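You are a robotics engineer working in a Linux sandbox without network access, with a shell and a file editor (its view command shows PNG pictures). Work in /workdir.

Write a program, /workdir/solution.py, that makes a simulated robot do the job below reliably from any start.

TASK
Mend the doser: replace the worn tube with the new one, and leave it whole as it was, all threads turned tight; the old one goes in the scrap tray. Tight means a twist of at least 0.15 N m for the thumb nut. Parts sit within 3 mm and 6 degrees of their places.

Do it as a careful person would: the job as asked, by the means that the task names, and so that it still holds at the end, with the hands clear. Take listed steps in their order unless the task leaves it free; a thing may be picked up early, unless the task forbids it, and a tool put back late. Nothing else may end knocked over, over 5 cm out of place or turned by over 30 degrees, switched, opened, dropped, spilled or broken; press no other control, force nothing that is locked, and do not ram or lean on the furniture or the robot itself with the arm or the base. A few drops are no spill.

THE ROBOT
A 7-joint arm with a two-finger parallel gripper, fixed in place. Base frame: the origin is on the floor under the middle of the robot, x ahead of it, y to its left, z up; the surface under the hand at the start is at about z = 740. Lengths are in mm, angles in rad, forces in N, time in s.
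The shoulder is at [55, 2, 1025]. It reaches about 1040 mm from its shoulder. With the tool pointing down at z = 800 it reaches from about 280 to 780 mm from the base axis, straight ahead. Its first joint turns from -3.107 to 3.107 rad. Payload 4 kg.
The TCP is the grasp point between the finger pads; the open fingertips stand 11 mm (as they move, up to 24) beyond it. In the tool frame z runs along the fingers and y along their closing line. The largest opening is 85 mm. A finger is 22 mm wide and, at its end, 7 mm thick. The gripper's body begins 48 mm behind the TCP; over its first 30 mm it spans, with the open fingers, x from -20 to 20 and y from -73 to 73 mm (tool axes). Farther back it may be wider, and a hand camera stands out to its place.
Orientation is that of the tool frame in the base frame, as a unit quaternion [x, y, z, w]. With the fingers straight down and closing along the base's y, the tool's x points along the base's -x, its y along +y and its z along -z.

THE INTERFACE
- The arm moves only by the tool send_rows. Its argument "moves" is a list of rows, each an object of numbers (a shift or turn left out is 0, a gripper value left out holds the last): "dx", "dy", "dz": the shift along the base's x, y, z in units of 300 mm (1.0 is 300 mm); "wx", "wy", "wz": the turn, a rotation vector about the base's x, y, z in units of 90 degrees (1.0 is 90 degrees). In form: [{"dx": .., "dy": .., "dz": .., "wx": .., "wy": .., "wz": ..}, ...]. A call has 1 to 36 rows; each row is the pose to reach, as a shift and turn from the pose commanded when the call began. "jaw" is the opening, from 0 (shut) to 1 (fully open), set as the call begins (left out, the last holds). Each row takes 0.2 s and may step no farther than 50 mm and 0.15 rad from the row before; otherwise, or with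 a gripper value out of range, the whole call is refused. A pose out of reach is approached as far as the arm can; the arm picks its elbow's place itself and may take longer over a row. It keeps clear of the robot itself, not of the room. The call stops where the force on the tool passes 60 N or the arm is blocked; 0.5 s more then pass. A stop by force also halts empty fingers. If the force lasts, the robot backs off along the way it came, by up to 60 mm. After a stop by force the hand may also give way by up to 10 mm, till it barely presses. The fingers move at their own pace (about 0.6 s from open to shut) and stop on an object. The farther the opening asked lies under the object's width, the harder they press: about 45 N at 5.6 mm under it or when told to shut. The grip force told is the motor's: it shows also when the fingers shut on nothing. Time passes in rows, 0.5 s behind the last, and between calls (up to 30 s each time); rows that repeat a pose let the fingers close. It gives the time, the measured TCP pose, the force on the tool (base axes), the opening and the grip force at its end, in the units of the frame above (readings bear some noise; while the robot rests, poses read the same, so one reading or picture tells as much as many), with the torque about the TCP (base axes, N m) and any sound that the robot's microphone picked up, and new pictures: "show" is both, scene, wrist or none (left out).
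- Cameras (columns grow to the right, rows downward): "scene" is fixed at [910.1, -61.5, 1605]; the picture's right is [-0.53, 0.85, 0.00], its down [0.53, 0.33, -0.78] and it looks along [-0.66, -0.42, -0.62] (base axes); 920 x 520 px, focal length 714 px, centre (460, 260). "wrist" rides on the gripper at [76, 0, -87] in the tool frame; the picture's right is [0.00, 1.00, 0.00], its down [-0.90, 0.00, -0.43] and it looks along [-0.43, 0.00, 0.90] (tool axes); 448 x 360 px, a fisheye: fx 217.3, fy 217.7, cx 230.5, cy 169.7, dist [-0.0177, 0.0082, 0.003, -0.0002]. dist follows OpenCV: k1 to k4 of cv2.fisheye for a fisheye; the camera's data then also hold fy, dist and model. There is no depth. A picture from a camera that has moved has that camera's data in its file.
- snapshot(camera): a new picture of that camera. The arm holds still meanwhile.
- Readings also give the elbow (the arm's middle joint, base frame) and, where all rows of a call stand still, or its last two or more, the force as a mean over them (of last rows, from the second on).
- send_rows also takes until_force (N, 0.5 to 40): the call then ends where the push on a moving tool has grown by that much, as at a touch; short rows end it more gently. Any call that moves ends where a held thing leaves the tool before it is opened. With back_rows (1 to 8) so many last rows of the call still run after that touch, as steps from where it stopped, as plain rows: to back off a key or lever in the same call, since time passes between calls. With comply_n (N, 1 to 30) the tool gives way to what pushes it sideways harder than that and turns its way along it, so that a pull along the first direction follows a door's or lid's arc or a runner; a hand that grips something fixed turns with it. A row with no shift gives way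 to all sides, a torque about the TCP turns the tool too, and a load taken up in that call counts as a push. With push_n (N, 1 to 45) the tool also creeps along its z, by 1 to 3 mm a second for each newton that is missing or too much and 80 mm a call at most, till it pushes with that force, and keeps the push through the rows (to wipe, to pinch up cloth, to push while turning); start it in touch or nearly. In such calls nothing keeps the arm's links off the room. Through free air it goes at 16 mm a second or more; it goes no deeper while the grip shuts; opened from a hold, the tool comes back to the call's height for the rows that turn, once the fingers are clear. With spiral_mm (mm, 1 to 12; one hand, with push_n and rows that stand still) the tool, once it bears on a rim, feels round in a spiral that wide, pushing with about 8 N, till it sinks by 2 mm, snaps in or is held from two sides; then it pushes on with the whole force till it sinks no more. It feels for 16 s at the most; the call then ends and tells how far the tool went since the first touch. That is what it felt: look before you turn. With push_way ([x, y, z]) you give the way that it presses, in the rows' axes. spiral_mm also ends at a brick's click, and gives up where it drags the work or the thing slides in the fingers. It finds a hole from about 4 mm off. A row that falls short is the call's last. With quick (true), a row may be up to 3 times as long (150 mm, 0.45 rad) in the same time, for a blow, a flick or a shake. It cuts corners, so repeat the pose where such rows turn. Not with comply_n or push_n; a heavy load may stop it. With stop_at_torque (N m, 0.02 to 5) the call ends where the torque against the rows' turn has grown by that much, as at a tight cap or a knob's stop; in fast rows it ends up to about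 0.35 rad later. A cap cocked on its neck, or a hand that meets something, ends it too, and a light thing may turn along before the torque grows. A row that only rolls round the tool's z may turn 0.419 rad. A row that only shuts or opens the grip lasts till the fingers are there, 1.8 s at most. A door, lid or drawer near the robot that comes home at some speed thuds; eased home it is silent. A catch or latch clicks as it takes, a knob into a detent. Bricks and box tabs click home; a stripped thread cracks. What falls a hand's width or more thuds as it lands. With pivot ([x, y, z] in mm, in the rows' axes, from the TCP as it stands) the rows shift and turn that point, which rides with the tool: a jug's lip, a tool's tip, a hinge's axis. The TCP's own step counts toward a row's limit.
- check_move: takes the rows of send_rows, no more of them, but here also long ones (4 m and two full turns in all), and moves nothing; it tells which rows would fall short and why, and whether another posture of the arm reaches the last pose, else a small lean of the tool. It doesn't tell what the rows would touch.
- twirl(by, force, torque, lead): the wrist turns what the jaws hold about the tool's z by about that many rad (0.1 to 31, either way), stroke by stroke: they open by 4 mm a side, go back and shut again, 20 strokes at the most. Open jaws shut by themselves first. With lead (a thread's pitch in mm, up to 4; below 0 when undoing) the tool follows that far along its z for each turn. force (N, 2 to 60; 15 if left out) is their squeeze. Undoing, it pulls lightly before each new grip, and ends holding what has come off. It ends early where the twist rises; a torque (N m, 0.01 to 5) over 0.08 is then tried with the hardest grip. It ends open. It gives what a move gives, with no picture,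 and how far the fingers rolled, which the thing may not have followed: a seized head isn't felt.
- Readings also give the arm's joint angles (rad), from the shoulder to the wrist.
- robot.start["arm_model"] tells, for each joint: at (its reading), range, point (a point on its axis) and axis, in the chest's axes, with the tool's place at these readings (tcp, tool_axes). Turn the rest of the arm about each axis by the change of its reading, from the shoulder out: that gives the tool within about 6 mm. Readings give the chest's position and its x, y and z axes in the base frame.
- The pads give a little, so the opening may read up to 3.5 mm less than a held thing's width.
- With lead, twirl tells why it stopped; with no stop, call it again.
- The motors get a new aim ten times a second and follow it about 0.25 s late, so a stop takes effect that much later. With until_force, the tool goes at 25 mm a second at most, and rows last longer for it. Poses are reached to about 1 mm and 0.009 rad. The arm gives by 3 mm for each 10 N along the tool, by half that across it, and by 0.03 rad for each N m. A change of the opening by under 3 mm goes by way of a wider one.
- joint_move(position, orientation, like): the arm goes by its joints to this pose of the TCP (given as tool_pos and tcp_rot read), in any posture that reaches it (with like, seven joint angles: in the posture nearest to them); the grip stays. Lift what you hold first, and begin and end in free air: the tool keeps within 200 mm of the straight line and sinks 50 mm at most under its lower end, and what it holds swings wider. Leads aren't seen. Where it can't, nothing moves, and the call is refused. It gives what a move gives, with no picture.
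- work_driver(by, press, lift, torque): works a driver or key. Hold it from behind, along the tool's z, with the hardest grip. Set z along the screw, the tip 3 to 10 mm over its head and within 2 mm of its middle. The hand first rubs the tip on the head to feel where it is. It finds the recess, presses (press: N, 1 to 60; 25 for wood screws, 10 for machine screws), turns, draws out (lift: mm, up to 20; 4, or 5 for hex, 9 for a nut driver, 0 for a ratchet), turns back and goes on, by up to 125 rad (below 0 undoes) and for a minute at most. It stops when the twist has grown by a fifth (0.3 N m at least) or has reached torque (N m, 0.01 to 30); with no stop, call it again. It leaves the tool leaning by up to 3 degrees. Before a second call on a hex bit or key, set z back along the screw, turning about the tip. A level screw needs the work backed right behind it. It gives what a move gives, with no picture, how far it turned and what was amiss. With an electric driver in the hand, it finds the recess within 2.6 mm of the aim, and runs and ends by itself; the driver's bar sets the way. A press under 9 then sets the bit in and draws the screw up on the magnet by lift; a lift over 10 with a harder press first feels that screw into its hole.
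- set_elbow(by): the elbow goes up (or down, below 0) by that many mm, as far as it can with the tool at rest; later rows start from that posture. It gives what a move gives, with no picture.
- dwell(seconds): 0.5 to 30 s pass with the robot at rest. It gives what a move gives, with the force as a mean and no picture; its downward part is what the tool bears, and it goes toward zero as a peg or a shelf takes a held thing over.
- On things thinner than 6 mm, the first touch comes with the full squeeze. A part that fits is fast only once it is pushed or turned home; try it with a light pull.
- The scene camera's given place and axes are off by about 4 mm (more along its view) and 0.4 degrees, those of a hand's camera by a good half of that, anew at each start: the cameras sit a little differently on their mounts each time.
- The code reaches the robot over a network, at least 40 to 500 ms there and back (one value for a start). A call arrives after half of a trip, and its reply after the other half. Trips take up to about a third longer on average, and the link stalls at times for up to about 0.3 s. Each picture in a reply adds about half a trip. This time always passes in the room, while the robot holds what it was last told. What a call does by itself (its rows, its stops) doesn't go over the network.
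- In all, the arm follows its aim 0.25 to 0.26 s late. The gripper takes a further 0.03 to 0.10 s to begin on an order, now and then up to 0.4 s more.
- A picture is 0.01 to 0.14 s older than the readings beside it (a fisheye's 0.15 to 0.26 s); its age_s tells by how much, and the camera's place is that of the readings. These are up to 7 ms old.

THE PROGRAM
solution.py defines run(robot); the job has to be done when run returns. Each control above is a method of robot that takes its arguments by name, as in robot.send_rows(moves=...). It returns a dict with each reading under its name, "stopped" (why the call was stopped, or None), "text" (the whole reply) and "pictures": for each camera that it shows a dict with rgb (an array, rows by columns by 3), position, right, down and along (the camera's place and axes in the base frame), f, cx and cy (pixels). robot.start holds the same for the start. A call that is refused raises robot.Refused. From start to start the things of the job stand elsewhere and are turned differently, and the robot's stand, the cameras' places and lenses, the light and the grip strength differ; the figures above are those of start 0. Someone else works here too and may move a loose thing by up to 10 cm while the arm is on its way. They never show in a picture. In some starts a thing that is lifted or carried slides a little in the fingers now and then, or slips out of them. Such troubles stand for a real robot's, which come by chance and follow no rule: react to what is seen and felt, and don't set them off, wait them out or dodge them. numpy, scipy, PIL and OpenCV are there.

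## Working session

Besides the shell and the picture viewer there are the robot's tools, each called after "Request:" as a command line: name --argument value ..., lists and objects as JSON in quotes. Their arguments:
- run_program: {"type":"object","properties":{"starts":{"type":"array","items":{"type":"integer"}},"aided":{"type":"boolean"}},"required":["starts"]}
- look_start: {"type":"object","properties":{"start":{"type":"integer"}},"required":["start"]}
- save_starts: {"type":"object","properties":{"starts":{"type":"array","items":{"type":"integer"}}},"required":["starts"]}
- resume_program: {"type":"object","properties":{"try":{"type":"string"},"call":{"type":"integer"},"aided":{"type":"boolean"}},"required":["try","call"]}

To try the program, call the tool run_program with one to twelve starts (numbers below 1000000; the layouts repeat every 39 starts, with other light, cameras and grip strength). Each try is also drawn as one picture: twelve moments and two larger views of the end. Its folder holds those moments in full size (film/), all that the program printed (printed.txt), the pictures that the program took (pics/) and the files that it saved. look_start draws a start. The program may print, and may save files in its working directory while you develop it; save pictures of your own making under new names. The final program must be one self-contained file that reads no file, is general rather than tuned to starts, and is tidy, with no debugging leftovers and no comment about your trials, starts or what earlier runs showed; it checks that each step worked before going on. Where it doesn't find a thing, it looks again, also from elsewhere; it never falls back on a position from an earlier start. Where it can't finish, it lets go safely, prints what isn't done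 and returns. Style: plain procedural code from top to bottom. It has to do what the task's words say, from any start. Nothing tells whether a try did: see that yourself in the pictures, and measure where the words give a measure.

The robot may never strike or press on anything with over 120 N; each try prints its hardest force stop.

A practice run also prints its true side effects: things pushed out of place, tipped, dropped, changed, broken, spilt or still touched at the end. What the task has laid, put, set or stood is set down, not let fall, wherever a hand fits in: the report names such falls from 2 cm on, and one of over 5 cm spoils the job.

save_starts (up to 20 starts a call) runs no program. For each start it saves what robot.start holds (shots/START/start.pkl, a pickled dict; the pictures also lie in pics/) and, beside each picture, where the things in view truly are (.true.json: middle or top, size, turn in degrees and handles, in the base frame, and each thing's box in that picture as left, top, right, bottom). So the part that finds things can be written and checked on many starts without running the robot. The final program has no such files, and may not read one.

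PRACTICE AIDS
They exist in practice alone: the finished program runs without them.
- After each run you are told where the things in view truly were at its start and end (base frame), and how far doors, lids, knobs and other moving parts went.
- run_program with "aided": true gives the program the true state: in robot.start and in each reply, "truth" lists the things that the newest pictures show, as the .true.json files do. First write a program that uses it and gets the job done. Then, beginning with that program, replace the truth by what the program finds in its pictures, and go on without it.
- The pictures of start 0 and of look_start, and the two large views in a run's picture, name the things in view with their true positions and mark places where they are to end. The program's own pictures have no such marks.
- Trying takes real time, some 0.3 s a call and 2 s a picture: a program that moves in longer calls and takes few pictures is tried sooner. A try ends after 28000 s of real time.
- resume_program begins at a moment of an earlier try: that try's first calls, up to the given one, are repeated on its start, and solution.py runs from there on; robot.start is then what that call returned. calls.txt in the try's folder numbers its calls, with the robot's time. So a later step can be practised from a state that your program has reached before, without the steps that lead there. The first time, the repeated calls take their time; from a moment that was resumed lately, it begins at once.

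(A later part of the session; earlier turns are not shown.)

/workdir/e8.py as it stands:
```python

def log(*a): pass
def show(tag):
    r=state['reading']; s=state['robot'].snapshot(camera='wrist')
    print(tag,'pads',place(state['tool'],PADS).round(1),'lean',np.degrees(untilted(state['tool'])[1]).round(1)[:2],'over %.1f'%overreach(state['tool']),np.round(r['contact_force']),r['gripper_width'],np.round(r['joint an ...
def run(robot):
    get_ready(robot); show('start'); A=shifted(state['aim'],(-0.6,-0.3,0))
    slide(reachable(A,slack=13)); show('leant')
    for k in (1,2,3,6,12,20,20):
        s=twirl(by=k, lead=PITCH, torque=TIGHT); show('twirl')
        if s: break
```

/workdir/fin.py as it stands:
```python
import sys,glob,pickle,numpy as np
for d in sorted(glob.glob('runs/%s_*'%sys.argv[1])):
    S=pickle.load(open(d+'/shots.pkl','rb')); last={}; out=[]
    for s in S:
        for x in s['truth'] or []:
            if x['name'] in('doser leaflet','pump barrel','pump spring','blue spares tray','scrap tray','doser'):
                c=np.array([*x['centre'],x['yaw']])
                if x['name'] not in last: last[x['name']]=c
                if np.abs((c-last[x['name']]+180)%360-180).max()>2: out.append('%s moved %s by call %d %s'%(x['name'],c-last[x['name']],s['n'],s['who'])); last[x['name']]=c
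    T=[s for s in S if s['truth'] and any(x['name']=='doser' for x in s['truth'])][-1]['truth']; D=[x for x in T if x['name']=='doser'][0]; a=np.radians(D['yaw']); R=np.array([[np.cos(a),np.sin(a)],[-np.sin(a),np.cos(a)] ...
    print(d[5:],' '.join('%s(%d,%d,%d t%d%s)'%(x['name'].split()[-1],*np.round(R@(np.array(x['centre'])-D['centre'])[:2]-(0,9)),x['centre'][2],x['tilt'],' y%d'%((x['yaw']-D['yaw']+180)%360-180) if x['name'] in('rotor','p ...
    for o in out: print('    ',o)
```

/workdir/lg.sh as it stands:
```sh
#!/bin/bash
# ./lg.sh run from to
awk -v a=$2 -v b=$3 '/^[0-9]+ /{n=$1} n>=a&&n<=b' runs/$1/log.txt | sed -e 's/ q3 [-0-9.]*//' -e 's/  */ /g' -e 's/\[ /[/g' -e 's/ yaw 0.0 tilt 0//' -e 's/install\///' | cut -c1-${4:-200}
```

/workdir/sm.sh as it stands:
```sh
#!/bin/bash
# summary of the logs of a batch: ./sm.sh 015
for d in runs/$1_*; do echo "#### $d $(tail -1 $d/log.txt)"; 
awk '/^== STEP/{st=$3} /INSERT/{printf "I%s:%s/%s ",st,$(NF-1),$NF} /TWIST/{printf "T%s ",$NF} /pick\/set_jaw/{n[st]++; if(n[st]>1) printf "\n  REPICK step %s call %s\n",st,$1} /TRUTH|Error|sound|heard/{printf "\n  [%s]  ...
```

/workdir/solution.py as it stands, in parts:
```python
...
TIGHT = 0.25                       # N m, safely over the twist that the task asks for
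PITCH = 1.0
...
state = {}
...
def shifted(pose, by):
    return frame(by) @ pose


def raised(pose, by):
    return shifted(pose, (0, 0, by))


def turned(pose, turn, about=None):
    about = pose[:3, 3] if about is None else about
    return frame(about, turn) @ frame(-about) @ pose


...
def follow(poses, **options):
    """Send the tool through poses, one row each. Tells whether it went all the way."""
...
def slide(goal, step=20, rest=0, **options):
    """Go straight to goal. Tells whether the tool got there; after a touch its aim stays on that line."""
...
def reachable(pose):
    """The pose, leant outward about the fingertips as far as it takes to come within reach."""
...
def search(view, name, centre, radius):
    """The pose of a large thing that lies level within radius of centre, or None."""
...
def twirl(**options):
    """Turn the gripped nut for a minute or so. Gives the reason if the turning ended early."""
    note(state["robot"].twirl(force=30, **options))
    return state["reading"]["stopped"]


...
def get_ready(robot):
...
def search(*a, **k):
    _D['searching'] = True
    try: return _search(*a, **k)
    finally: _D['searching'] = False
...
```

Request:
run_program --starts '[410,423,413,422,407,394,402,403,428,398,462,449]' --aided true

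```text
start 410: the program ran to its end; ended at 1417 s after 344 calls; force stops 0; side effects: none; picture: runs/030_start410/film.png
truly, at the start (base frame, mm): doser middle [29.0, -700.0, 784.0], turned -169.0 degrees; new tube middle [-195.0, -573.0, 754.0], turned -29.0 degrees; rotor middle [30.0, -709.0, 800.0], turned -169.0 degrees; pump cover middle [30.0, -709.0, 826.0], turned -169.0 degrees; roller middle [51.0, -705.0, 802.0], turned -169.0 degrees; roller middle [10.0, -713.0, 802.0], turned -169.0 degrees; thumb nut middle [89.0, -698.0, 827.0], turned -169.0 degrees; thumb nut middle [-29.0, -720.0, 827.0], turned -169.0 degrees; worn tube middle [27.0, -692.0, 800.0], turned -169.0 degrees; scrap top [275.0, -586.0, 744.0], turned 176.0 degrees; scrap tray middle [275.0, -586.0, 752.0], turned 176.0 degrees
truly, at the end (base frame, mm): doser middle [23.0, -694.0, 784.0], turned -175.0 degrees; new tube middle [21.0, -686.0, 800.0], turned -175.0 degrees; rotor middle [23.0, -703.0, 800.0], turned -174.0 degrees; pump cover middle [23.0, -703.0, 826.0], turned -174.0 degrees; roller middle [44.0, -702.0, 802.0], turned -177.0 degrees; roller middle [3.0, -705.0, 802.0], turned -175.0 degrees; thumb nut middle [83.0, -697.0, 827.0], turned -176.0 degrees; thumb nut middle [-36.0, -709.0, 827.0], turned -16.0 degrees; worn tube middle [274.0, -585.0, 754.0], turned -3.0 degrees; scrap top [275.0, -586.0, 744.0], turned 176.0 degrees; doser leaflet middle [50.0, -900.0, 873.0], turned 180.0 degrees; scrap tray middle [275.0, -586.0, 752.0], turned 176.0 degrees; blue spares tray middle [-193.0, -582.0, 744.0], turned -166.0 degrees

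start 423: the program ran to its end; ended at 1249 s after 246 calls; force stops 0; side effects: none; picture: runs/030_start423/film.png
truly, at the start (base frame, mm): doser middle [447.0, -572.0, 784.0], turned -170.0 degrees; new tube middle [241.0, -685.0, 754.0], turned -159.0 degrees; rotor middle [448.0, -581.0, 800.0], turned -170.0 degrees; pump cover middle [448.0, -581.0, 826.0], turned -170.0 degrees; roller middle [469.0, -577.0, 802.0], turned -170.0 degrees; roller middle [428.0, -584.0, 802.0], turned -170.0 degrees; thumb nut middle [507.0, -570.0, 827.0], turned -170.0 degrees; thumb nut middle [389.0, -591.0, 827.0], turned -170.0 degrees; worn tube middle [445.0, -564.0, 800.0], turned -170.0 degrees; scrap top [538.0, -350.0, 744.0], turned -146.0 degrees; scrap tray middle [538.0, -350.0, 752.0], turned -146.0 degrees; pump barrel middle [148.0, -361.0, 791.0], turned -128.0 degrees
truly, at the end (base frame, mm): doser middle [448.0, -569.0, 784.0], turned -168.0 degrees; new tube middle [446.0, -561.0, 800.0], turned -167.0 degrees; rotor middle [450.0, -578.0, 800.0], turned -169.0 degrees; pump cover middle [451.0, -577.0, 826.0], turned -168.0 degrees; roller middle [471.0, -574.0, 802.0], turned -171.0 degrees; roller middle [430.0, -582.0, 802.0], turned -170.0 degrees; thumb nut middle [509.0, -565.0, 827.0], turned 139.0 degrees; thumb nut middle [392.0, -591.0, 827.0], turned 180.0 degrees; worn tube middle [538.0, -350.0, 754.0], turned -146.0 degrees; scrap top [538.0, -350.0, 744.0], turned -146.0 degrees; doser leaflet middle [646.0, -705.0, 873.0], turned -137.0 degrees; scrap tray middle [538.0, -350.0, 752.0], turned -146.0 degrees; blue spares tray middle [241.0, -684.0, 744.0], turned -159.0 degrees

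start 413: the program ran to its end; ended at 1217 s after 253 calls; force stops 0; side effects: none; picture: runs/030_start413/film.png
truly, at the start (base frame, mm): doser middle [319.0, 539.0, 784.0], turned -10.0 degrees; new tube middle [514.0, 766.0, 754.0], turned 27.0 degrees; rotor middle [321.0, 548.0, 800.0], turned -10.0 degrees; pump cover middle [321.0, 548.0, 826.0], turned -10.0 degrees; roller middle [300.0, 552.0, 802.0], turned -10.0 degrees; roller middle [341.0, 544.0, 802.0], turned -10.0 degrees; thumb nut middle [262.0, 559.0, 827.0], turned -10.0 degrees; thumb nut middle [380.0, 537.0, 827.0], turned -10.0 degrees; worn tube middle [318.0, 531.0, 800.0], turned -10.0 degrees; scrap top [94.0, 676.0, 744.0], turned 30.0 degrees; scrap tray middle [94.0, 676.0, 752.0], turned 30.0 degrees; pump barrel middle [400.0, 410.0, 791.0], turned 7.0 degrees
truly, at the end (base frame, mm): doser middle [319.0, 540.0, 784.0], turned -10.0 degrees; new tube middle [318.0, 532.0, 800.0], turned -11.0 degrees; rotor middle [321.0, 549.0, 800.0], turned -11.0 degrees; pump cover middle [322.0, 549.0, 826.0], turned -10.0 degrees; roller middle [301.0, 553.0, 802.0], turned -64.0 degrees; roller middle [342.0, 544.0, 802.0], turned -43.0 degrees; thumb nut middle [262.0, 560.0, 827.0], turned -20.0 degrees; thumb nut middle [380.0, 538.0, 827.0], turned -2.0 degrees; worn tube middle [94.0, 677.0, 754.0], turned 30.0 degrees; scrap top [94.0, 676.0, 744.0], turned 30.0 degrees; pump barrel middle [400.0, 410.0, 791.0], turned 7.0 degrees; scrap tray middle [94.0, 676.0, 752.0], turned 30.0 degrees

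start 422: the program ran to its end; ended at 1287 s after 261 calls; force stops 0; side effects: none; picture: runs/030_start422/film.png
truly, at the start (base frame, mm): doser middle [468.0, 469.0, 784.0], turned -175.0 degrees; new tube middle [490.0, 731.0, 750.0], turned 33.0 degrees; rotor middle [469.0, 460.0, 800.0], turned -175.0 degrees; pump cover middle [469.0, 460.0, 826.0], turned -175.0 degrees; roller middle [490.0, 462.0, 802.0], turned -175.0 degrees; roller middle [448.0, 458.0, 802.0], turned -175.0 degrees; thumb nut middle [529.0, 466.0, 827.0], turned -175.0 degrees; thumb nut middle [409.0, 454.0, 827.0], turned -175.0 degrees; worn tube middle [467.0, 477.0, 800.0], turned -175.0 degrees; scrap top [648.0, 319.0, 744.0], turned 123.0 degrees; doser leaflet middle [283.0, 283.0, 873.0], turned 135.0 degrees; scrap tray middle [648.0, 319.0, 752.0], turned 123.0 degrees; blue spares tray middle [320.0, 657.0, 744.0], turned 145.0 degrees
truly, at the end (base frame, mm): doser middle [468.0, 469.0, 784.0], turned -175.0 degrees; new tube middle [467.0, 477.0, 800.0], turned -175.0 degrees; rotor middle [469.0, 460.0, 800.0], turned -176.0 degrees; pump cover middle [469.0, 460.0, 826.0], turned -175.0 degrees; roller middle [489.0, 461.0, 802.0], turned -162.0 degrees; roller middle [448.0, 458.0, 802.0], turned -177.0 degrees; thumb nut middle [528.0, 465.0, 827.0], turned -173.0 degrees; thumb nut middle [409.0, 454.0, 827.0], turned 172.0 degrees; worn tube middle [648.0, 317.0, 754.0], turned 124.0 degrees; scrap top [648.0, 319.0, 744.0], turned 123.0 degrees; scrap tray middle [648.0, 319.0, 752.0], turned 123.0 degrees; doser leaflet middle [283.0, 283.0, 873.0], turned 135.0 degrees; pump barrel middle [629.0, 771.0, 791.0], turned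 142.0 degrees; blue spares tray middle [320.0, 657.0, 744.0], turned 145.0 degrees

start 407: the program ran to its end; ended at 1230 s after 238 calls; force stops 0; side effects: none; picture: runs/030_start407/film.png
truly, at the start (base frame, mm): doser middle [183.0, -602.0, 784.0], turned 154.0 degrees; new tube middle [293.0, -827.0, 750.0], turned -148.0 degrees; rotor middle [179.0, -611.0, 800.0], turned 154.0 degrees; pump cover middle [179.0, -611.0, 826.0], turned 154.0 degrees; roller middle [197.0, -620.0, 802.0], turned 154.0 degrees; roller middle [160.0, -601.0, 802.0], turned 154.0 degrees; thumb nut middle [232.0, -637.0, 827.0], turned 154.0 degrees; thumb nut middle [125.0, -584.0, 827.0], turned 154.0 degrees; worn tube middle [186.0, -595.0, 800.0], turned 154.0 degrees; scrap top [419.0, -548.0, 744.0], turned -155.0 degrees
truly, at the end (base frame, mm): doser middle [182.0, -602.0, 784.0], turned 154.0 degrees; new tube middle [186.0, -595.0, 800.0], turned 154.0 degrees; rotor middle [179.0, -611.0, 800.0], turned 154.0 degrees; pump cover middle [179.0, -612.0, 826.0], turned 154.0 degrees; roller middle [197.0, -620.0, 802.0], turned 174.0 degrees; roller middle [160.0, -601.0, 802.0], turned 120.0 degrees; thumb nut middle [232.0, -637.0, 827.0], turned 156.0 degrees; thumb nut middle [125.0, -584.0, 827.0], turned -60.0 degrees; worn tube middle [419.0, -548.0, 754.0], turned -156.0 degrees; scrap top [419.0, -548.0, 744.0], turned -155.0 degrees; pump barrel middle [7.0, -573.0, 791.0], turned -128.0 degrees; scrap tray middle [419.0, -548.0, 752.0], turned -155.0 degrees; blue spares tray middle [115.0, -902.0, 744.0], turned -120.0 degrees; doser leaflet middle [505.0, -919.0, 873.0], turned -134.0 degrees

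start 394: the program ran to its end; ended at 1242 s after 246 calls; force stops 0; side effects: none; picture: runs/030_start394/film.png
truly, at the start (base frame, mm): doser middle [112.0, -557.0, 784.0], turned 117.0 degrees; new tube middle [-141.0, -699.0, 754.0], turned -160.0 degrees; rotor middle [104.0, -561.0, 800.0], turned 117.0 degrees; pump cover middle [104.0, -561.0, 826.0], turned 117.0 degrees; roller middle [114.0, -580.0, 802.0], turned 117.0 degrees; roller middle [95.0, -543.0, 802.0], turned 117.0 degrees; thumb nut middle [131.0, -615.0, 827.0], turned 117.0 degrees; thumb nut middle [78.0, -508.0, 827.0], turned 117.0 degrees; worn tube middle [120.0, -554.0, 800.0], turned 117.0 degrees; scrap top [327.0, -768.0, 744.0], turned 171.0 degrees; pump barrel middle [0.0, -410.0, 791.0], turned -173.0 degrees
truly, at the end (base frame, mm): doser middle [113.0, -558.0, 784.0], turned 117.0 degrees; new tube middle [120.0, -554.0, 800.0], turned 117.0 degrees; rotor middle [105.0, -562.0, 800.0], turned 117.0 degrees; pump cover middle [105.0, -562.0, 826.0], turned 117.0 degrees; roller middle [114.0, -580.0, 802.0], turned 118.0 degrees; roller middle [95.0, -543.0, 802.0], turned 117.0 degrees; thumb nut middle [132.0, -615.0, 827.0], turned 154.0 degrees; thumb nut middle [78.0, -508.0, 827.0], turned 100.0 degrees; worn tube middle [321.0, -749.0, 754.0], turned 171.0 degrees; scrap top [327.0, -768.0, 744.0], turned 171.0 degrees; pump barrel middle [0.0, -410.0, 791.0], turned -173.0 degrees; scrap tray middle [327.0, -768.0, 752.0], turned 171.0 degrees; blue spares tray middle [-143.0, -683.0, 744.0], turned 166.0 degrees; doser leaflet middle [100.0, -1000.0, 873.0], turned 180.0 degrees

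start 402: the program ran to its end; ended at 1193 s after 238 calls; force stops 0; side effects: none; picture: runs/030_start402/film.png
truly, at the start (base frame, mm): doser middle [115.0, -544.0, 784.0], turned -165.0 degrees; new tube middle [-159.0, -703.0, 754.0], turned 175.0 degrees; rotor middle [118.0, -553.0, 800.0], turned -165.0 degrees; pump cover middle [118.0, -553.0, 826.0], turned -165.0 degrees; roller middle [138.0, -547.0, 802.0], turned -165.0 degrees; roller middle [97.0, -559.0, 802.0], turned -165.0 degrees; thumb nut middle [176.0, -537.0, 827.0], turned -165.0 degrees; thumb nut middle [60.0, -569.0, 827.0], turned -165.0 degrees; worn tube middle [113.0, -536.0, 800.0], turned -165.0 degrees; scrap top [185.0, -756.0, 744.0], turned -176.0 degrees; pump barrel middle [0.0, -410.0, 791.0], turned -173.0 degrees; pump spring middle [-200.0, -450.0, 758.0], turned -168.0 degrees; scrap tray middle [185.0, -756.0, 752.0], turned -176.0 degrees; blue spares tray middle [-159.0, -702.0, 744.0], turned 175.0 degrees
truly, at the end (base frame, mm): doser middle [116.0, -545.0, 784.0], turned -165.0 degrees; new tube middle [113.0, -537.0, 800.0], turned -165.0 degrees; rotor middle [118.0, -553.0, 800.0], turned -165.0 degrees; pump cover middle [119.0, -554.0, 826.0], turned -164.0 degrees; roller middle [137.0, -548.0, 802.0], turned -167.0 degrees; roller middle [97.0, -559.0, 802.0], turned -117.0 degrees; thumb nut middle [176.0, -537.0, 827.0], turned -162.0 degrees; thumb nut middle [60.0, -569.0, 827.0], turned -178.0 degrees; worn tube middle [182.0, -756.0, 754.0], turned -176.0 degrees; scrap top [185.0, -756.0, 744.0], turned -176.0 degrees; pump barrel middle [0.0, -410.0, 791.0], turned -173.0 degrees; scrap tray middle [185.0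, -756.0, 752.0], turned -176.0 degrees

start 403: the program ran to its end; ended at 1189 s after 236 calls; force stops 0; side effects: none; picture: runs/030_start403/film.png
truly, at the start (base frame, mm): doser middle [138.0, -519.0, 784.0], turned -163.0 degrees; new tube middle [-129.0, -688.0, 754.0], turned 179.0 degrees; rotor middle [141.0, -527.0, 800.0], turned -163.0 degrees; pump cover middle [141.0, -527.0, 826.0], turned -163.0 degrees; roller middle [161.0, -521.0, 802.0], turned -163.0 degrees; roller middle [121.0, -533.0, 802.0], turned -163.0 degrees; thumb nut middle [198.0, -510.0, 827.0], turned -163.0 degrees; thumb nut middle [83.0, -544.0, 827.0], turned -163.0 degrees; worn tube middle [136.0, -511.0, 800.0], turned -163.0 degrees; scrap top [196.0, -745.0, 744.0], turned 25.0 degrees; pump barrel middle [0.0, -410.0, 791.0], turned -173.0 degrees; pump spring middle [-200.0, -450.0, 758.0], turned -168.0 degrees
truly, at the end (base frame, mm): doser middle [138.0, -519.0, 784.0], turned -163.0 degrees; new tube middle [135.0, -512.0, 800.0], turned -163.0 degrees; rotor middle [141.0, -528.0, 800.0], turned -167.0 degrees; pump cover middle [141.0, -528.0, 826.0], turned -163.0 degrees; roller middle [161.0, -524.0, 802.0], turned -166.0 degrees; roller middle [120.0, -533.0, 802.0], turned -166.0 degrees; thumb nut middle [198.0, -511.0, 827.0], turned -167.0 degrees; thumb nut middle [83.0, -545.0, 827.0], turned -171.0 degrees; worn tube middle [195.0, -747.0, 754.0], turned -155.0 degrees; scrap top [196.0, -745.0, 744.0], turned 25.0 degrees; pump barrel middle [0.0, -410.0, 791.0], turned -173.0 degrees; scrap tray middle [196.0, -745.0, 752.0], turned 25.0 degrees

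start 428: the program ran to its end; ended at 1301 s after 242 calls; force stops 0; side effects: none; picture: runs/030_start428/film.png
truly, at the start (base frame, mm): doser middle [105.0, -454.0, 784.0], turned 173.0 degrees; new tube middle [-203.0, -736.0, 754.0], turned -178.0 degrees; rotor middle [104.0, -463.0, 800.0], turned 173.0 degrees; pump cover middle [104.0, -463.0, 826.0], turned 173.0 degrees; roller middle [124.0, -465.0, 802.0], turned 173.0 degrees; roller middle [83.0, -460.0, 802.0], turned 173.0 degrees; thumb nut middle [163.0, -470.0, 827.0], turned 173.0 degrees; thumb nut middle [44.0, -456.0, 827.0], turned 173.0 degrees; worn tube middle [106.0, -446.0, 800.0], turned 173.0 degrees; scrap top [282.0, -694.0, 744.0], turned 175.0 degrees; pump barrel middle [-50.0, -360.0, 791.0], turned -173.0 degrees
truly, at the end (base frame, mm): doser middle [104.0, -454.0, 784.0], turned 173.0 degrees; new tube middle [105.0, -447.0, 800.0], turned 173.0 degrees; rotor middle [103.0, -463.0, 800.0], turned 171.0 degrees; pump cover middle [104.0, -464.0, 826.0], turned 173.0 degrees; roller middle [124.0, -466.0, 804.0], turned 175.0 degrees; roller middle [83.0, -460.0, 802.0], turned 170.0 degrees; thumb nut middle [163.0, -471.0, 827.0], turned 165.0 degrees; thumb nut middle [44.0, -456.0, 827.0], turned 178.0 degrees; worn tube middle [284.0, -694.0, 754.0], turned 174.0 degrees; scrap top [282.0, -694.0, 744.0], turned 175.0 degrees; pump barrel middle [-50.0, -360.0, 791.0], turned -173.0 degrees; scrap tray middle [282.0, -694.0, 752.0], turned 175.0 degrees

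start 398: the program ran to its end; ended at 1290 s after 277 calls; force stops 0; side effects: none; picture: runs/030_start398/film.png
truly, at the start (base frame, mm): doser middle [317.0, -448.0, 784.0], turned -146.0 degrees; new tube middle [489.0, -591.0, 750.0], turned -51.0 degrees; rotor middle [322.0, -456.0, 800.0], turned -146.0 degrees; pump cover middle [322.0, -456.0, 826.0], turned -146.0 degrees; roller middle [339.0, -444.0, 802.0], turned -146.0 degrees; roller middle [304.0, -468.0, 802.0], turned -146.0 degrees; thumb nut middle [372.0, -423.0, 827.0], turned -146.0 degrees; thumb nut middle [272.0, -489.0, 827.0], turned -146.0 degrees; worn tube middle [312.0, -442.0, 800.0], turned -146.0 degrees; scrap top [542.0, -342.0, 744.0], turned -108.0 degrees; pump barrel middle [148.0, -361.0, 791.0], turned -128.0 degrees; scrap tray middle [542.0, -342.0, 752.0], turned -108.0 degrees; pump spring middle [35.0, -530.0, 758.0], turned -123.0 degrees; blue spares tray middle [245.0, -677.0, 744.0], turned -138.0 degrees
truly, at the end (base frame, mm): doser middle [317.0, -449.0, 784.0], turned -146.0 degrees; new tube middle [313.0, -442.0, 800.0], turned -147.0 degrees; rotor middle [323.0, -457.0, 800.0], turned -148.0 degrees; pump cover middle [323.0, -457.0, 826.0], turned -146.0 degrees; roller middle [340.0, -446.0, 802.0], turned -131.0 degrees; roller middle [305.0, -468.0, 802.0], turned -130.0 degrees; thumb nut middle [372.0, -423.0, 827.0], turned -84.0 degrees; thumb nut middle [273.0, -490.0, 827.0], turned -160.0 degrees; worn tube middle [542.0, -343.0, 754.0], turned -108.0 degrees; scrap top [542.0, -342.0, 744.0], turned -108.0 degrees; pump barrel middle [148.0, -361.0, 791.0], turned -128.0 degrees; scrap tray middle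 [542.0, -342.0, 752.0], turned -108.0 degrees; blue spares tray middle [245.0, -677.0, 744.0], turned -138.0 degrees; doser leaflet middle [636.0, -707.0, 873.0], turned -135.0 degrees

start 462: the program ran to its end; ended at 1233 s after 253 calls; force stops 0; side effects: none; picture: runs/030_start462/film.png
truly, at the start (base frame, mm): doser middle [447.0, -572.0, 784.0], turned -170.0 degrees; new tube middle [241.0, -685.0, 754.0], turned -159.0 degrees; rotor middle [448.0, -580.0, 800.0], turned -170.0 degrees; pump cover middle [448.0, -580.0, 826.0], turned -170.0 degrees; roller middle [469.0, -577.0, 802.0], turned -170.0 degrees; roller middle [428.0, -584.0, 802.0], turned -170.0 degrees; thumb nut middle [507.0, -570.0, 827.0], turned -170.0 degrees; thumb nut middle [389.0, -591.0, 827.0], turned -170.0 degrees; worn tube middle [445.0, -564.0, 800.0], turned -170.0 degrees; scrap top [538.0, -350.0, 744.0], turned -146.0 degrees; scrap tray middle [538.0, -350.0, 752.0], turned -146.0 degrees
truly, at the end (base frame, mm): doser middle [447.0, -571.0, 784.0], turned -169.0 degrees; new tube middle [446.0, -563.0, 800.0], turned -169.0 degrees; rotor middle [449.0, -579.0, 800.0], turned -168.0 degrees; pump cover middle [449.0, -580.0, 826.0], turned -168.0 degrees; roller middle [469.0, -576.0, 802.0], turned -169.0 degrees; roller middle [429.0, -584.0, 802.0], turned -167.0 degrees; thumb nut middle [508.0, -568.0, 827.0], turned -168.0 degrees; thumb nut middle [390.0, -592.0, 827.0], turned -178.0 degrees; worn tube middle [539.0, -352.0, 754.0], turned -145.0 degrees; scrap top [538.0, -350.0, 744.0], turned -146.0 degrees; doser leaflet middle [646.0, -705.0, 873.0], turned -137.0 degrees; scrap tray middle [538.0, -350.0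, 752.0], turned -146.0 degrees; blue spares tray middle [241.0, -684.0, 744.0], turned -159.0 degrees

start 449: the program ran to its end; ended at 1243 s after 257 calls; force stops 0; side effects: none; picture: runs/030_start449/film.png
truly, at the start (base frame, mm): doser middle [29.0, -700.0, 784.0], turned -169.0 degrees; new tube middle [-195.0, -573.0, 754.0], turned -29.0 degrees; rotor middle [30.0, -709.0, 800.0], turned -169.0 degrees; pump cover middle [30.0, -709.0, 826.0], turned -169.0 degrees; roller middle [51.0, -705.0, 802.0], turned -169.0 degrees; roller middle [10.0, -713.0, 802.0], turned -169.0 degrees; thumb nut middle [89.0, -698.0, 827.0], turned -169.0 degrees; thumb nut middle [-29.0, -720.0, 827.0], turned -169.0 degrees; worn tube middle [27.0, -692.0, 800.0], turned -169.0 degrees; scrap top [275.0, -586.0, 744.0], turned 176.0 degrees; pump barrel middle [-50.0, -310.0, 791.0], turned -173.0 degrees; pump spring middle [-250.0, -350.0, 758.0], turned -168.0 degrees; blue spares tray middle [-193.0, -582.0, 744.0], turned -166.0 degrees
truly, at the end (base frame, mm): doser middle [26.0, -699.0, 784.0], turned -171.0 degrees; new tube middle [25.0, -691.0, 800.0], turned -171.0 degrees; rotor middle [27.0, -707.0, 800.0], turned -170.0 degrees; pump cover middle [28.0, -707.0, 826.0], turned -171.0 degrees; roller middle [47.0, -704.0, 802.0], turned -171.0 degrees; roller middle [7.0, -711.0, 802.0], turned -171.0 degrees; thumb nut middle [87.0, -699.0, 827.0], turned -176.0 degrees; thumb nut middle [-32.0, -716.0, 827.0], turned -143.0 degrees; worn tube middle [277.0, -585.0, 754.0], turned -4.0 degrees; scrap top [275.0, -586.0, 744.0], turned 176.0 degrees; doser leaflet middle [50.0, -900.0, 873.0], turned -180.0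 degrees; scrap tray middle [275.0, -586.0, 752.0], turned 176.0 degrees; blue spares tray middle [-193.0, -582.0, 744.0], turned -166.0 degrees
```

```bash
cd /workdir; ./sm.sh 030 | cut -c1-220; python3 fin.py 030 | cut -c1-250
```

```text
#### runs/030_start394 real 1839
I6:0/0.1 I7:0/-0.1 I8:0/-0.3 I9:0/0.2 I10:0/-0.9 T-0.02] I11:0/-1.1 T0.02] 
#### runs/030_start398 real 1944
  [4]    TRUTH [('roller', [356.0, -600.0, 751.0], -61.0, 76), ('roller', [136.0, -468.0, 749.0], -80.0, 0)]
  [4]    TRUTH [('roller', [356.0, -600.0, 751.0], -61.0, 76), ('roller', [136.0, -468.0, 749.0], -80.0, 0)]
  REPICK step 4 call 127
  REPICK step 4 call 147
I6:0/0.4 I7:0/-0.0 I8:0/-0.0 I9:0/0.0 I10:0/-1.5 T0.02] I11:0/-1.4 T0.03] 
#### runs/030_start402 real 1792
I6:0/0.3 I7:0/-0.2 I8:0/0.1 I9:0/-0.2 I10:0/-0.3 T-0.02] I11:0/-0.8 T0.04] 
#### runs/030_start403 real 1795
I6:0/-0.0 I7:0/-0.2 I8:0/-0.1 I9:0/-0.0 I10:0/-0.4 T-0.09] I11:0/-0.3 T0.04] 
#### runs/030_start407 real 1853
I6:0/-0.2 I7:0/0.0 I8:0/-0.3 I9:0/-0.4 I10:0/-0.9 T0.01] I11:0/-0.4 T0.05] 
#### runs/030_start410 real 2153
I6:0/0.0 I7:0/-0.1 I8:0/0.3 I9:0/-0.3 I10:0/-0.6 
  REPICK step 10 call 218
  [10]    TRUTH [('thumb nut', [126.0, -461.0, 749.0], 113.0, 0), ('thumb nut', [-39.0, -671.0, 830.0], -71.0, 90)]
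  [10]    TRUTH [('thumb nut', [126.0, -461.0, 749.0], 113.0, 0), ('thumb nut', [-39.0, -671.0, 830.0], -71.0, 90)]
  REPICK step 10 call 258
  REPICK step 10 call 278
  [10]    TRUTH [('thumb nut', [126.0, -461.0, 749.0], 113.0, 0), ('thumb nut', [108.0, -535.0, 749.0], -73.0, 0)]
  [10]    TRUTH [('thumb nut', [126.0, -461.0, 749.0], 113.0, 0), ('thumb nut', [108.0, -535.0, 749.0], -73.0, 0)]
  REPICK step 10 call 309
I10:0/-1.2 T-0.09] I11:0/-0.5 T-0.09] 
#### runs/030_start413 real 1849
  REPICK step 6 call 153
I6:0/-0.8 I7:0/-0.0 I8:0/0.1 I9:0/0.3 I10:0/-1.0 T0.06] I11:0/-1.1 T-0.06] 
#### runs/030_start422 real 1890
I6:0/0.9 
  [7]    TRUTH [('roller', [313.0, 496.0, 749.0], -117.0, 0), ('roller', [264.0, 513.0, 749.0], -103.0, 0)]
  [7]    TRUTH [('roller', [313.0, 496.0, 749.0], -117.0, 0), ('roller', [264.0, 513.0, 749.0], -103.0, 0)]
  REPICK step 7 call 177
I7:0/-0.1 I8:0/-0.3 I9:0/0.0 I10:0/-0.1 T0.05] I11:0/-0.8 T-0.01] 
#### runs/030_start423 real 1933
  [6] 132 install/insert/approach/travel t683 [276.3, -619.7, 877.0] F [4 1 0] w 0.0 q3 0.7 q7 -1.3 stopped in row 7: the held thing left the tool; the commanded pose is now the measured one 
  [6]    TRUTH [('new tube', [244.0, -687.0, 754.0], -159.0, 0), ('worn tube', [538.0, -350.0, 754.0], -146.0, 0)]
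  [6]    TRUTH [('new tube', [244.0, -687.0, 754.0], -159.0, 0), ('worn tube', [538.0, -350.0, 754.0], -146.0, 0)]
  REPICK step 6 call 147
I6:0/0.0 I7:0/-0.2 I8:0/-0.3 I9:0/0.7 I10:0/-0.3 T-0.01] I11:0/-0.3 T0.01] 
#### runs/030_start428 real 1828
I6:0/-0.8 I7:0/-0.3 I8:0/0.6 I9:0/0.4 I10:0/-0.6 T0.02] I11:0/-0.3 T0.04] 
#### runs/030_start449 real 1913
I6:0/7.4 I6:1/-0.5 I7:0/0.0 I8:0/0.0 
  [9] 192 install/insert/approach/travel t785 [26.7, -695.1, 882.0] F [0 0 0] w 0.0 q3 0.3 q7 0.3 stopped in row 12: the held thing left the tool; the commanded pose is now the measured one 
  [9]    TRUTH [('pump cover', [41.0, -574.0, 752.0], -167.0, 0)]
  [9]    TRUTH [('pump cover', [41.0, -574.0, 752.0], -167.0, 0)]
  REPICK step 9 call 207
I9:0/1.0 I10:0/-0.3 T-0.03] I11:0/-0.6 T-0.05] 
#### runs/030_start462 real 1806
  [0]    TRUTH [('thumb nut', [507.0, -570.0, 827.0], -170.0, 0), ('thumb nut', [196.0, -518.0, 749.0], 100.0, 0)]
  [0]    TRUTH [('thumb nut', [507.0, -570.0, 827.0], -170.0, 0), ('thumb nut', [196.0, -518.0, 749.0], 100.0, 0)]
  REPICK step 0 call 54
I6:0/0.7 I7:0/-0.2 I8:0/-0.5 I9:0/0.4 I10:0/-0.5 T-0.02] I11:0/0.1 T-0.04] 
030_start394 tube(0,-17,800 t0 y0) rotor(0,0,800 t0 y0) cover(0,0,826 t0 y0) roller(-20,0,802 t0) roller(22,0,802 t0) nut(-59,0,827 t0) nut(60,-1,827 t0)
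030_start398 tube(-1,-17,800 t0 y-1) rotor(-1,1,800 t0 y-2) cover(-1,1,826 t0 y0) roller(-21,1,802 t0) roller(21,0,802 t0) nut(-60,0,827 t0) nut(59,0,827 t0)
030_start402 tube(1,-18,800 t0 y0) rotor(0,-1,800 t0 y0) cover(-1,0,826 t0 y1) roller(-20,-1,802 t0) roller(22,0,802 t0) nut(-60,-1,827 t0) nut(60,0,827 t0)
030_start403 tube(1,-17,800 t0 y0) rotor(0,0,800 t0 y-4) cover(0,0,826 t0 y0) roller(-21,3,802 t0) roller(21,-1,802 t0) nut(-60,1,827 t0) nut(60,0,827 t0)
030_start407 tube(-1,-17,800 t0 y0) rotor(-1,0,800 t0 y0) cover(-2,1,826 t0 y0) roller(-21,1,802 t0) roller(20,0,802 t0) nut(-60,1,827 t0) nut(59,0,827 t0)
030_start410 tube(1,-17,800 t0 y0) rotor(1,0,800 t0 y1) cover(1,0,826 t0 y1) roller(-20,1,802 t0) roller(21,0,802 t0) nut(-60,-1,827 t0) nut(60,1,827 t0)
     doser moved [-3.  1.  0. -2.] by call 29 pick/look
     doser moved [-4.  5.  0. -4.] by call 323 install/look
030_start413 tube(0,-17,800 t0 y-1) rotor(0,0,800 t0 y-1) cover(1,0,826 t0 y0) roller(-20,1,802 t0) roller(22,-1,802 t0) nut(-60,1,827 t0) nut(60,0,827 t0)
030_start422 tube(0,-17,800 t0 y0) rotor(0,0,800 t0 y-1) cover(0,0,826 t0 y0) roller(-20,1,802 t0) roller(21,0,802 t0) nut(-59,0,827 t0) nut(60,1,827 t0)
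030_start423 tube(0,-17,800 t0 y1) rotor(0,0,800 t0 y-1) cover(-1,-1,826 t0 y0) roller(-21,1,802 t0) roller(20,0,802 t0) nut(-60,0,827 t0) nut(59,1,827 t0)
     doser moved [1. 3. 0. 2.] by call 245 install/look
030_start428 tube(0,-16,800 t0 y0) rotor(0,0,800 t0 y-2) cover(-1,1,826 t0 y0) roller(-21,0,804 t0) roller(20,0,802 t0) nut(-61,1,827 t0) nut(59,0,827 t0)
030_start449 tube(0,-17,800 t0 y0) rotor(0,-1,800 t0 y1) cover(-1,-1,826 t0 y0) roller(-20,-1,802 t0) roller(21,0,802 t0) nut(-60,1,827 t0) nut(60,-1,827 t0)
     doser moved [-3.  2.  0. -2.] by call 29 pick/look
030_start462 tube(-1,-17,800 t0 y0) rotor(0,-1,800 t0 y1) cover(0,0,826 t0 y1) roller(-21,0,802 t0) roller(20,0,802 t0) nut(-60,0,827 t0) nut(60,1,827 t0)
```

```bash
cd /workdir; ./lg.sh 030_start410 20 30 190; ./lg.sh 030_start410 205 218 210; ./lg.sh 030_start410 312 323 190; echo; grep -n "STEP [789]" runs/030_start428/log.txt;  ./lg.sh 030_start428 178 192 150
```

```text
20 pick/reach_for/set_jaw t67 [31.0, -704.8, 875.6] F [0 0 0] w 40.9 q7 -1.8 
21 pick/reach_for/approach/travel t68 [-31.4, -718.6, 881.7] F [0 -1 0] w 40.9 q7 -1.8 
22 pick/reach_for/approach/look wrist
 aim [2.1 -0.2 -0. ] [3. 1. -3.]
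 fit doser 0.75 [29.9 -708.1 740. ] d [0.2 0.3 0. ] [0. 0. 0.1] err [-0.1 0.9 0. ] yaw -0.1 tilt 0
 fit first nut 0.76 [-28.5 -720. 816.9] d [0.5 -0.5 -1.1] [0. 0. 0.] err [0.5 -0. -1.1]
23 pick/reach_for/feel t70 [-27.4, -720.4, 867.3] F [0 0 -1] w 40.9 q7 -1.8 
24 pick/reach_for/feel t73 [-27.1, -720.5, 844.6] F [0 0 -1] w 40.9 q7 -1.8 
25 pick/set_jaw t74 [-26.9, -720.0, 844.2] F [0 1 -1] w 25.3 q7 -1.8 
26 pick/twirl t140 [-29.7, -718.3, 845.8] F [0 0 -1] w 37.0 q7 2.7 ['fingers rolled: -13.963', 'strokes: 5']
27 pick/twirl t209 [-30.0, -717.6, 847.5] F [0 0 -1] w 37.0 q7 2.7 ['fingers rolled: -12.566', 'strokes: 5']
28 pick/twirl t276 [-30.2, -715.2, 855.1] F [0 0 0] w 24.0 q7 2.7 it has come off its thread and is still held ['fingers rolled: -12.566', 'strokes: 5']
29 pick/look wrist
 aim [0.3 -0.5 0.1] [2. 0. 1.]
 fit first nut 0.89 [-31.4 -717. 827.8] d [-2.1 -3.4 0.1] [0. 0. -0.] err [-0.6 -0.9 -2.2] yaw 0.0 tilt 3
30 pick/lift/draw_up t278 [-29.5, -716.5, 869.8] F [0 0 -1] w 24.0 q7 2.7 
spot cover [-6. -474.] spare 25
spot first nut [114. -534.] spare 16
205 tighten/twirl t801 [-30.1, -713.2, 851.8] F [0 0 1] w 0.0 q7 0.4 the grip shut on nothing ['fingers rolled: 4.538', 'strokes: 2']
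206 tighten/set_jaw t802 [-30.1, -713.2, 851.9] F [0 0 0] w 0.0 q7 0.4 
207 let_go/set_jaw t803 [-30.1, -713.2, 851.8] F [0 1 0] w 39.7 q7 0.4 
208 let_go t805 [-28.5, -712.4, 881.4] F [0 1 0] w 39.7 q7 0.4 
209 look wrist
 aim [-1.1 -1.2 0.1] [-0. -1. -0.]
210 pick/reach_for/set_jaw t806 [-28.7, -712.2, 881.0] F [1 0 0] w 39.7 q7 0.4 
211 pick/reach_for/approach/travel t810 [-32.6, -715.9, 881.4] F [-1 0 1] w 39.7 q7 -1.7 
212 pick/reach_for/approach/look wrist
 aim [2.1 0.6 -0.1] [3. -2. 2.]
 fit doser 0.67 [26.2 -704.8 740. ] d [-2.1 1.2 0. ] [0. 0. -1.3] err [0.2 1.2 0. ] yaw -0.0 tilt 0
 fit first nut 0.38 [-33. -712. 817.2] d [0.2 1.2 -0.8] [0. 0. 0.] err [6. -37. -4.8] yaw 0.0 tilt 90
213 pick/reach_for/feel t812 [-32.9, -713.3, 868.4] F [0 0 0] w 39.7 q7 -1.7 
214 pick/reach_for/feel t814 [-33.6, -713.6, 856.9] F [1 0 1] w 39.7 q7 -1.7 stopped in row 9: force 
215 pick/reach_for/feel t815 [-33.2, -713.6, 854.7] F [0 0 0] w 39.7 q7 -1.7 stopped in row 4: force 
216 pick/reach_for/feel t817 [-32.8, -712.6, 850.1] F [0 0 1] w 39.7 q7 -1.7 stopped in row 5: force 
217 pick/reach_for/feel t818 [-32.4, -713.3, 846.7] F [0 0 0] w 39.7 q7 -1.7 
218 pick/set_jaw t819 [-32.4, -713.4, 846.8] F [0 0 -1] w 5.7 q7 -1.7 
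312 insert/approach/travel t1028 [-30.6, -710.2, 868.1] F [0 0 -1] w 24.5 q7 1.6 
313 insert/approach/look wrist
 aim [-0.2 -2.5 0.4] [1. -3. 2.]
 fit doser 0.68 [26.5 -704.9 740. ] d [0.4 -0.1 0. ] [0. 0. -0.1] err [0.5 1.1 0. ] yaw -0.2 tilt 0
 fit first nut 0.85 [-33.3 -710.6 841.4] d [-0.1 0. -0.2] [-0. -0. 0.] err [-0.2 0.8 -0.7] yaw 0.0 tilt 2
314 insert t1029 [-30.8, -711.8, 858.3] F [0 1 -1] w 24.5 q7 1.7 
315 insert/ease_home/lower t1032 [-30.7, -713.4, 849.7] F [1 -3 -3] w 24.5 q7 1.7 stopped in row 10: force 
INSERT first nut 0 -1.2
316 tighten/twirl t1096 [-35.2, -711.5, 847.7] F [0 0 0] w 37.5 q7 -2.5 ['fingers rolled: 16.93', 'strokes: 6']
317 tighten/twirl t1168 [-37.0, -707.9, 847.7] F [2 -1 0] w 36.3 q7 -2.7 ['fingers rolled: 15.882', 'strokes: 6']
318 tighten/twirl t1207 [-36.6, -708.4, 847.3] F [0 0 0] w 37.1 q7 -0.9 the twist at the wrist rose to the torque asked for ['fingers rolled: 5.166', 'strokes: 4']
319 tighten/set_jaw t1208 [-36.6, -708.4, 847.4] F [0 1 1] w 24.3 q7 -0.9 
320 tighten t1210 [-36.6, -708.4, 847.3] F [0 1 1] w 24.3 q7 -0.9 stopped in row 3: the torque grew by the amount asked; the commanded pose is now the measured one 
TWIST [-0.17, -0.15, -0.09]
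321 let_go/set_jaw t1210 [-36.7, -708.4, 847.3] F [0 -1 0] w 40.3 q7 -0.9 
322 let_go t1212 [-38.2, -707.6, 875.3] F [0 0 0] w 40.3 q7 -0.9 
323 look wrist
 aim [1.5 -0.8 1. ] [1. -0. 0.]
 fit doser 0.33 [23.4 -703. 740. ] d [-3.1 2. 0. ] [0. 0. 0.7] err [1.4 0. 0. ] yaw 3.6 tilt 0
 fit doser 0.28 [29.1 -702.6 740. ] d [-1.5 2.4 0. ] [0. 0. 3.] err [7.1 0.4 0. ] yaw 5.8 tilt 0
 fit doser 0.29 [26.5 -701.9 740. ] d [-2.2 -0.3 0. ] [0. 0. -0.1] err [4.5 1.1 0. ] yaw 2.7 tilt 0
 fit doser 0.68 [21.2 -701.8 740. ] d [-3.7 -0.5 0. ] [0. 0. -2.6] err [-0.8 1.2 0. ] yaw 0.2 tilt 0
 fit doser 0.68 [21.2 -701.8 740. ] d [-1.4 2.5 0. ] [0. 0. -2.6] err [-0.8 1.2 0. ] yaw 0.3 tilt 0
 fit doser 0.34 [23.2 -708.1 740. ] d [-0.7 -0.1 0. ] [0. 0. -1.1] err [1.2 -5.1 0. ] yaw 1.7 tilt 0
 fit doser 0.34 [27.2 -708.9 740. ] d [-0.5 -0.2 0. ] [0. 0. 2.7] err [5.2 -5.9 0. ] yaw 5.5 tilt 0
 fit first nut 0.81 [-38.3 -706.9 816.7] d [0.3 0.3 -1.3] [0. 0. 0.] err [-1.3 2.1 -1.3]
== STEP 11 second nut install after call 323

269:== STEP 7 first roller install after call 154
298:== STEP 8 second roller install after call 171
325:== STEP 9 cover install after call 186
178 pick/look wrist
 aim [0.6 0.4 -0.5] [1. 3. -1.]
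 fit second roller 0.73 [-18.6 -602.1 739.8] d [-0.2 0.4 0. ] [0. 0. 0.] err [-0.6 -0.1 -0.7] yaw 0.0 tilt 1
179 pick/lift/draw_up t830 [-17.1, -601.5, 793.0] F [0 0 1] w 25.0 q7 -0.0 
180 insert/approach/travel t835 [124.6, -464.0, 855.8] F [0 1 0] w 25.0 q7 1.0 
181 insert/approach/look wrist
 aim [0.6 -1.9 0.9] [-3. 4. 1.]
 fit doser 0.77 [102.9 -462.9 740. ] d [-0. 0.6 0. ] [0. 0. -0.1] err [-1.1 0.1 0. ] yaw -1.2 tilt 0
 fit second roller 0.71 [123.5 -463.9 823.8] d [0.1 -0.2 -0.1] [-0. -0. 0.] err [-0.6 0.1 -0.7] yaw 0.0 tilt 1
182 insert t837 [124.6, -465.1, 846.8] F [0 0 -1] w 25.0 q7 1.0 
183 insert/ease_home/lower t843 [124.8, -466.2, 825.7] F [0 0 0] w 25.0 q7 1.0 stopped in row 25: force 
INSERT second roller 0 0.6
184 let_go/set_jaw t844 [125.5, -465.4, 826.0] F [0 0 0] w 31.5 q7 1.0 
185 let_go t846 [124.8, -465.5, 855.6] F [0 0 0] w 31.5 q7 1.0 
186 look wrist
 aim [-0.1 -0.6 0.2] [1. -0. -0.]
 fit doser 0.71 [102.9 -462.8 740. ] d [-0. 0.1 0. ] [0. 0. -0.] err [-1.1 0.2 0. ] yaw 1.8 tilt 0
 fit second roller 0.80 [123.6 -465.7 795.2] d [-0.2 -0.3 2.2] [0. 0. 0.] err [-0.4 0.3 0.7] yaw 0.0 tilt 5
== STEP 9 cover install after call 186
187 pick/reach_for/set_jaw t848 [125.1, -465.1, 855.7] F [0 -1 1] w 40.2 q7 1.0 
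188 pick/reach_for/approach/travel t853 [-119.9, -500.0, 806.7] F [0 1 1] w 40.2 q7 0.0 
189 pick/reach_for/approach/look wrist
 aim [0.8 0.4 0.4] [2. 2. -1.]
 fit cover 0.94 [-119.7 -499.6 740. ] d [0.1 -0.1 0. ] [0. 0. 0.1] err [-0.7 0.4 0. ] yaw -0.7 tilt 0
190 pick/reach_for/feel t856 [-119.3, -499.9, 795.3] F [1 0 1] w 40.2 q7 -0.0 
191 pick/reach_for/feel t859 [-119.5, -500.2, 771.0] F [0 0 0] w 40.2 q7 -0.0 
192 pick/set_jaw t861 [-119.6, -500.4, 771.5] F [0 0 0] w 19.9 q7 -0.0 
```

```bash
cd /workdir && ./lg.sh 030_start410 202 204 150; python3 - <<'E'
import glob,re,numpy as np,collections
R=collections.defaultdict(list)
for f in glob.glob('/workdir/runs/019_*/log.txt')+glob.glob('/workdir/runs/021_*/log.txt')+glob.glob('/workdir/runs/030_*/log.txt'):
    L=open(f).read().split('\n')
    for i,l in enumerate(L):
        m=re.match(r'== STEP (\d+)',l)
        if (m and int(m[1])>6 or 'withdraw' in l) and ' fit ' in L[i-1]:
            m=re.search(r'fit (?:\w+ )?(\w+) ([\d.]+) .*? d \[(.*?)\]',L[i-1]); d=np.array(m[3].split(),float); R[m[1]].append((float(m[2]),np.hypot(*d[:2]),d[2],np.linalg.norm(d)))
for k,v in R.items(): print(k,len(v),np.percentile(v,[0,5,50,95,100],axis=0).T.round(2).tolist())
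E
python3 - <<'E'
s=open('/workdir/e8.py').read()
s=s[:s.index("def run(")]+'''def run(robot):
    get_ready(robot); show('start'); A=shifted(state['aim'],(-0.6,-0.3,0))
    slide(reachable(A)); show('leant')
    A=state['aim']
    for part in (0.6,1.2,1.8):
        B=state['aim']
        print(follow([turned(B,B[:3,2]*a) for a in np.linspace(0,part,13)],push_n=4),state['reading']['text'][-200:] if part<1 else ''); show('rolled')
        B=state['tool']; state['aim']=B
        print('pull free:',slide(raised(B,4),step=0.5,until_force=4)); show('pulled')
        slide(B)
    s=twirl(by=10, lead=PITCH, torque=TIGHT); show('twirl')
'''
open('/workdir/e8.py','w').write(s)
E
cat m[0-5]_*.py e8.py | grep -v '# DEV$' > solution.py
```

```text
202 insert/approach/look wrist
 aim [-0.1 0.3 0.5] [1. -2. 5.]
 fit doser 0.67 [28.3 -706. 740. ] d [1.1 -0.1 0. ] [0. 0. 0.] err [0.3 1. 0. ] yaw -0.7 tilt 0
 fit first nut 0.95 [-32.1 -716.4 843.3] d [-0.1 0.1 1.9] [0. 0. -0.] err [-0.1 1.1 -0.7] yaw 0.0 tilt 2
203 insert t775 [-32.1, -715.4, 857.8] F [0 0 -1] w 24.1 q7 1.8 
204 insert/ease_home/lower t778 [-32.5, -714.4, 848.7] F [-2 -2 -2] w 24.1 q7 1.8 stopped in row 10: force 
INSERT first nut 0 -0.6
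tube 29 [[0.56, 0.64, 0.81, 0.86, 0.9], [0.0, 0.12, 0.32, 0.6, 0.85], [-0.8, -0.4, 0.4, 1.22, 1.6], [0.14, 0.24, 0.64, 1.3, 1.63]]
roller 54 [[0.63, 0.68, 0.76, 0.85, 0.92], [0.0, 0.18, 0.7, 1.41, 1.66], [-1.6, -1.3, 0.1, 1.87, 2.2], [0.24, 0.53, 1.11, 2.19, 2.5]]
cover 27 [[0.68, 0.76, 0.83, 0.88, 0.89], [0.14, 0.26, 0.67, 1.07, 1.21], [-2.0, -0.58, 0.3, 0.8, 0.8], [0.3, 0.39, 0.81, 1.36, 2.13]]
nut 53 [[0.65, 0.71, 0.86, 0.95, 0.97], [0.0, 0.06, 0.22, 0.61, 0.78], [-1.4, -1.18, -0.2, 0.6, 0.7], [0.1, 0.14, 0.49, 1.23, 1.46]]
```

Request:
resume_program --try "022_start384" --call 235 --aided true

```text
start 384: the program ran to its end; ended at 1171 s after 20 calls; force stops 0; side effects: none; picture: runs/031_start384/film.png
truly, at the start (base frame, mm): doser middle [447.0, -572.0, 784.0], turned -170.0 degrees; new tube middle [241.0, -685.0, 754.0], turned -159.0 degrees; rotor middle [448.0, -580.0, 800.0], turned -170.0 degrees; pump cover middle [448.0, -580.0, 826.0], turned -170.0 degrees; roller middle [469.0, -577.0, 802.0], turned -170.0 degrees; roller middle [428.0, -584.0, 802.0], turned -170.0 degrees; thumb nut middle [507.0, -570.0, 827.0], turned -170.0 degrees; thumb nut middle [389.0, -591.0, 827.0], turned -170.0 degrees; worn tube middle [445.0, -564.0, 800.0], turned -170.0 degrees; scrap top [538.0, -350.0, 744.0], turned -146.0 degrees; scrap tray middle [538.0, -350.0, 752.0], turned -146.0 degrees; teal t-shirt middle [823.0, -212.0, 784.0], its own corners (two of the hem, then the upper outer ends) [[751.0, -151.0, 743.0], [843.0, -206.0, 742.0], [675.0, -246.0, 752.0], [817.0, -121.0, 741.0]], the middle of its top edge [879.0, -312.0, 745.0], 12% lying open
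truly, at the end (base frame, mm): doser middle [451.0, -567.0, 784.0], turned -165.0 degrees; new tube middle [449.0, -559.0, 800.0], turned -165.0 degrees; rotor middle [454.0, -576.0, 800.0], turned -169.0 degrees; pump cover middle [454.0, -575.0, 826.0], turned -165.0 degrees; roller middle [474.0, -573.0, 802.0], turned -166.0 degrees; roller middle [433.0, -580.0, 802.0], turned -147.0 degrees; thumb nut middle [512.0, -561.0, 831.0], turned 156.0 degrees; thumb nut middle [396.0, -591.0, 827.0], turned 177.0 degrees; worn tube middle [538.0, -349.0, 754.0], turned -146.0 degrees; scrap top [538.0, -350.0, 744.0], turned -146.0 degrees; doser leaflet middle [646.0, -705.0, 873.0], turned -137.0 degrees; scrap tray middle [538.0, -350.0, 752.0], turned -146.0 degrees; blue spares tray middle [241.0, -684.0, 744.0], turned -159.0 degrees; glass cloth middle [368.0, -943.0, 767.0], its own corners [[311.0, -947.0, 741.0], [256.0, -1014.0, 746.0], [373.0, -987.0, 741.0], [412.0, -822.0, 751.0]], 17% lying open; pump barrel middle [148.0, -361.0, 791.0], turned -128.0 degrees
start pads [ 512.5 -559.6  832. ] lean [0.2 0.1] over 10.5 [-4.  3. -3.] 23.9 [-0.25  0.12  1.78] stopped in row 8: th [([512.0, -561.0, 833.0], 0, -143.0)]
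leant pads [ 511.7 -559.5  835.3] lean [-1.4 -1.2] over -1.4 [-0.  0.  0.] 23.9 [-0.26  0.38  1.75]  [([511.0, -561.0, 836.0], 2, -143.0)]
True 66]
elbow: [292.0, -319.9, 1170.5]
joints allow a turn about the tool's z of: [4.363, -1.92]
chest position: [-0.0, -0.0, 1024.7]
chest axes: [[1.0, 0.0, 0.0], [0.0, 1.0, -0.0001], [0.0, 0.0001, 1.0]]
rolled pads [ 512.9 -560.4  831.9] lean [-1.6 -1.3] over -1.9 [ 2. -0.  4.] 24.2 [-0.19  0.38  1.17]  [([512.0, -561.0, 833.0], 0, -177.0)]
pull free: True
pulled pads [ 512.8 -560.4  831.9] lean [-1.6 -1.2] over -1.0 [ 1. -2. -1.] 24.2 [-0.19  0.37  1.17]  [([512.0, -561.0, 833.0], 0, -177.0)]
True 
rolled pads [ 512.5 -561.6  831.6] lean [-1.9 -1.3] over -2.1 [0. 2. 4.] 24.2 [-0.05  0.39 -0.01]  [([512.0, -561.0, 833.0], 0, 114.0)]
pull free: False
pulled pads [ 512.5 -561.6  831.6] lean [-1.7 -1.2] over -1.2 [ 0. -0.  0.] 24.2 [-0.05  0.38 -0.01] stopped in row 8: th [([512.0, -561.0, 833.0], 0, 114.0)]
True 
rolled pads [ 510.6 -561.2  830.7] lean [-1.8 -1.4] over -3.7 [ 0. -1.  4.] 24.4 [ 0.16  0.42 -1.76]  [([512.0, -561.0, 832.0], 0, 10.0)]
pull free: True
pulled pads [ 510.6 -561.1  830.7] lean [-1.6 -1.4] over -2.9 [ 0. -2. -1.] 24.4 [ 0.16  0.42 -1.76]  [([512.0, -561.0, 832.0], 0, 10.0)]
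twirl pads [ 513.  -561.2  829.2] lean [-2.9 -1.1] over -6.5 [ 0. -1. -0.] 37.6 [ 0.33  0.46 -2.3 ]  [([512.0, -561.0, 831.0], 0, 156.0)]
```

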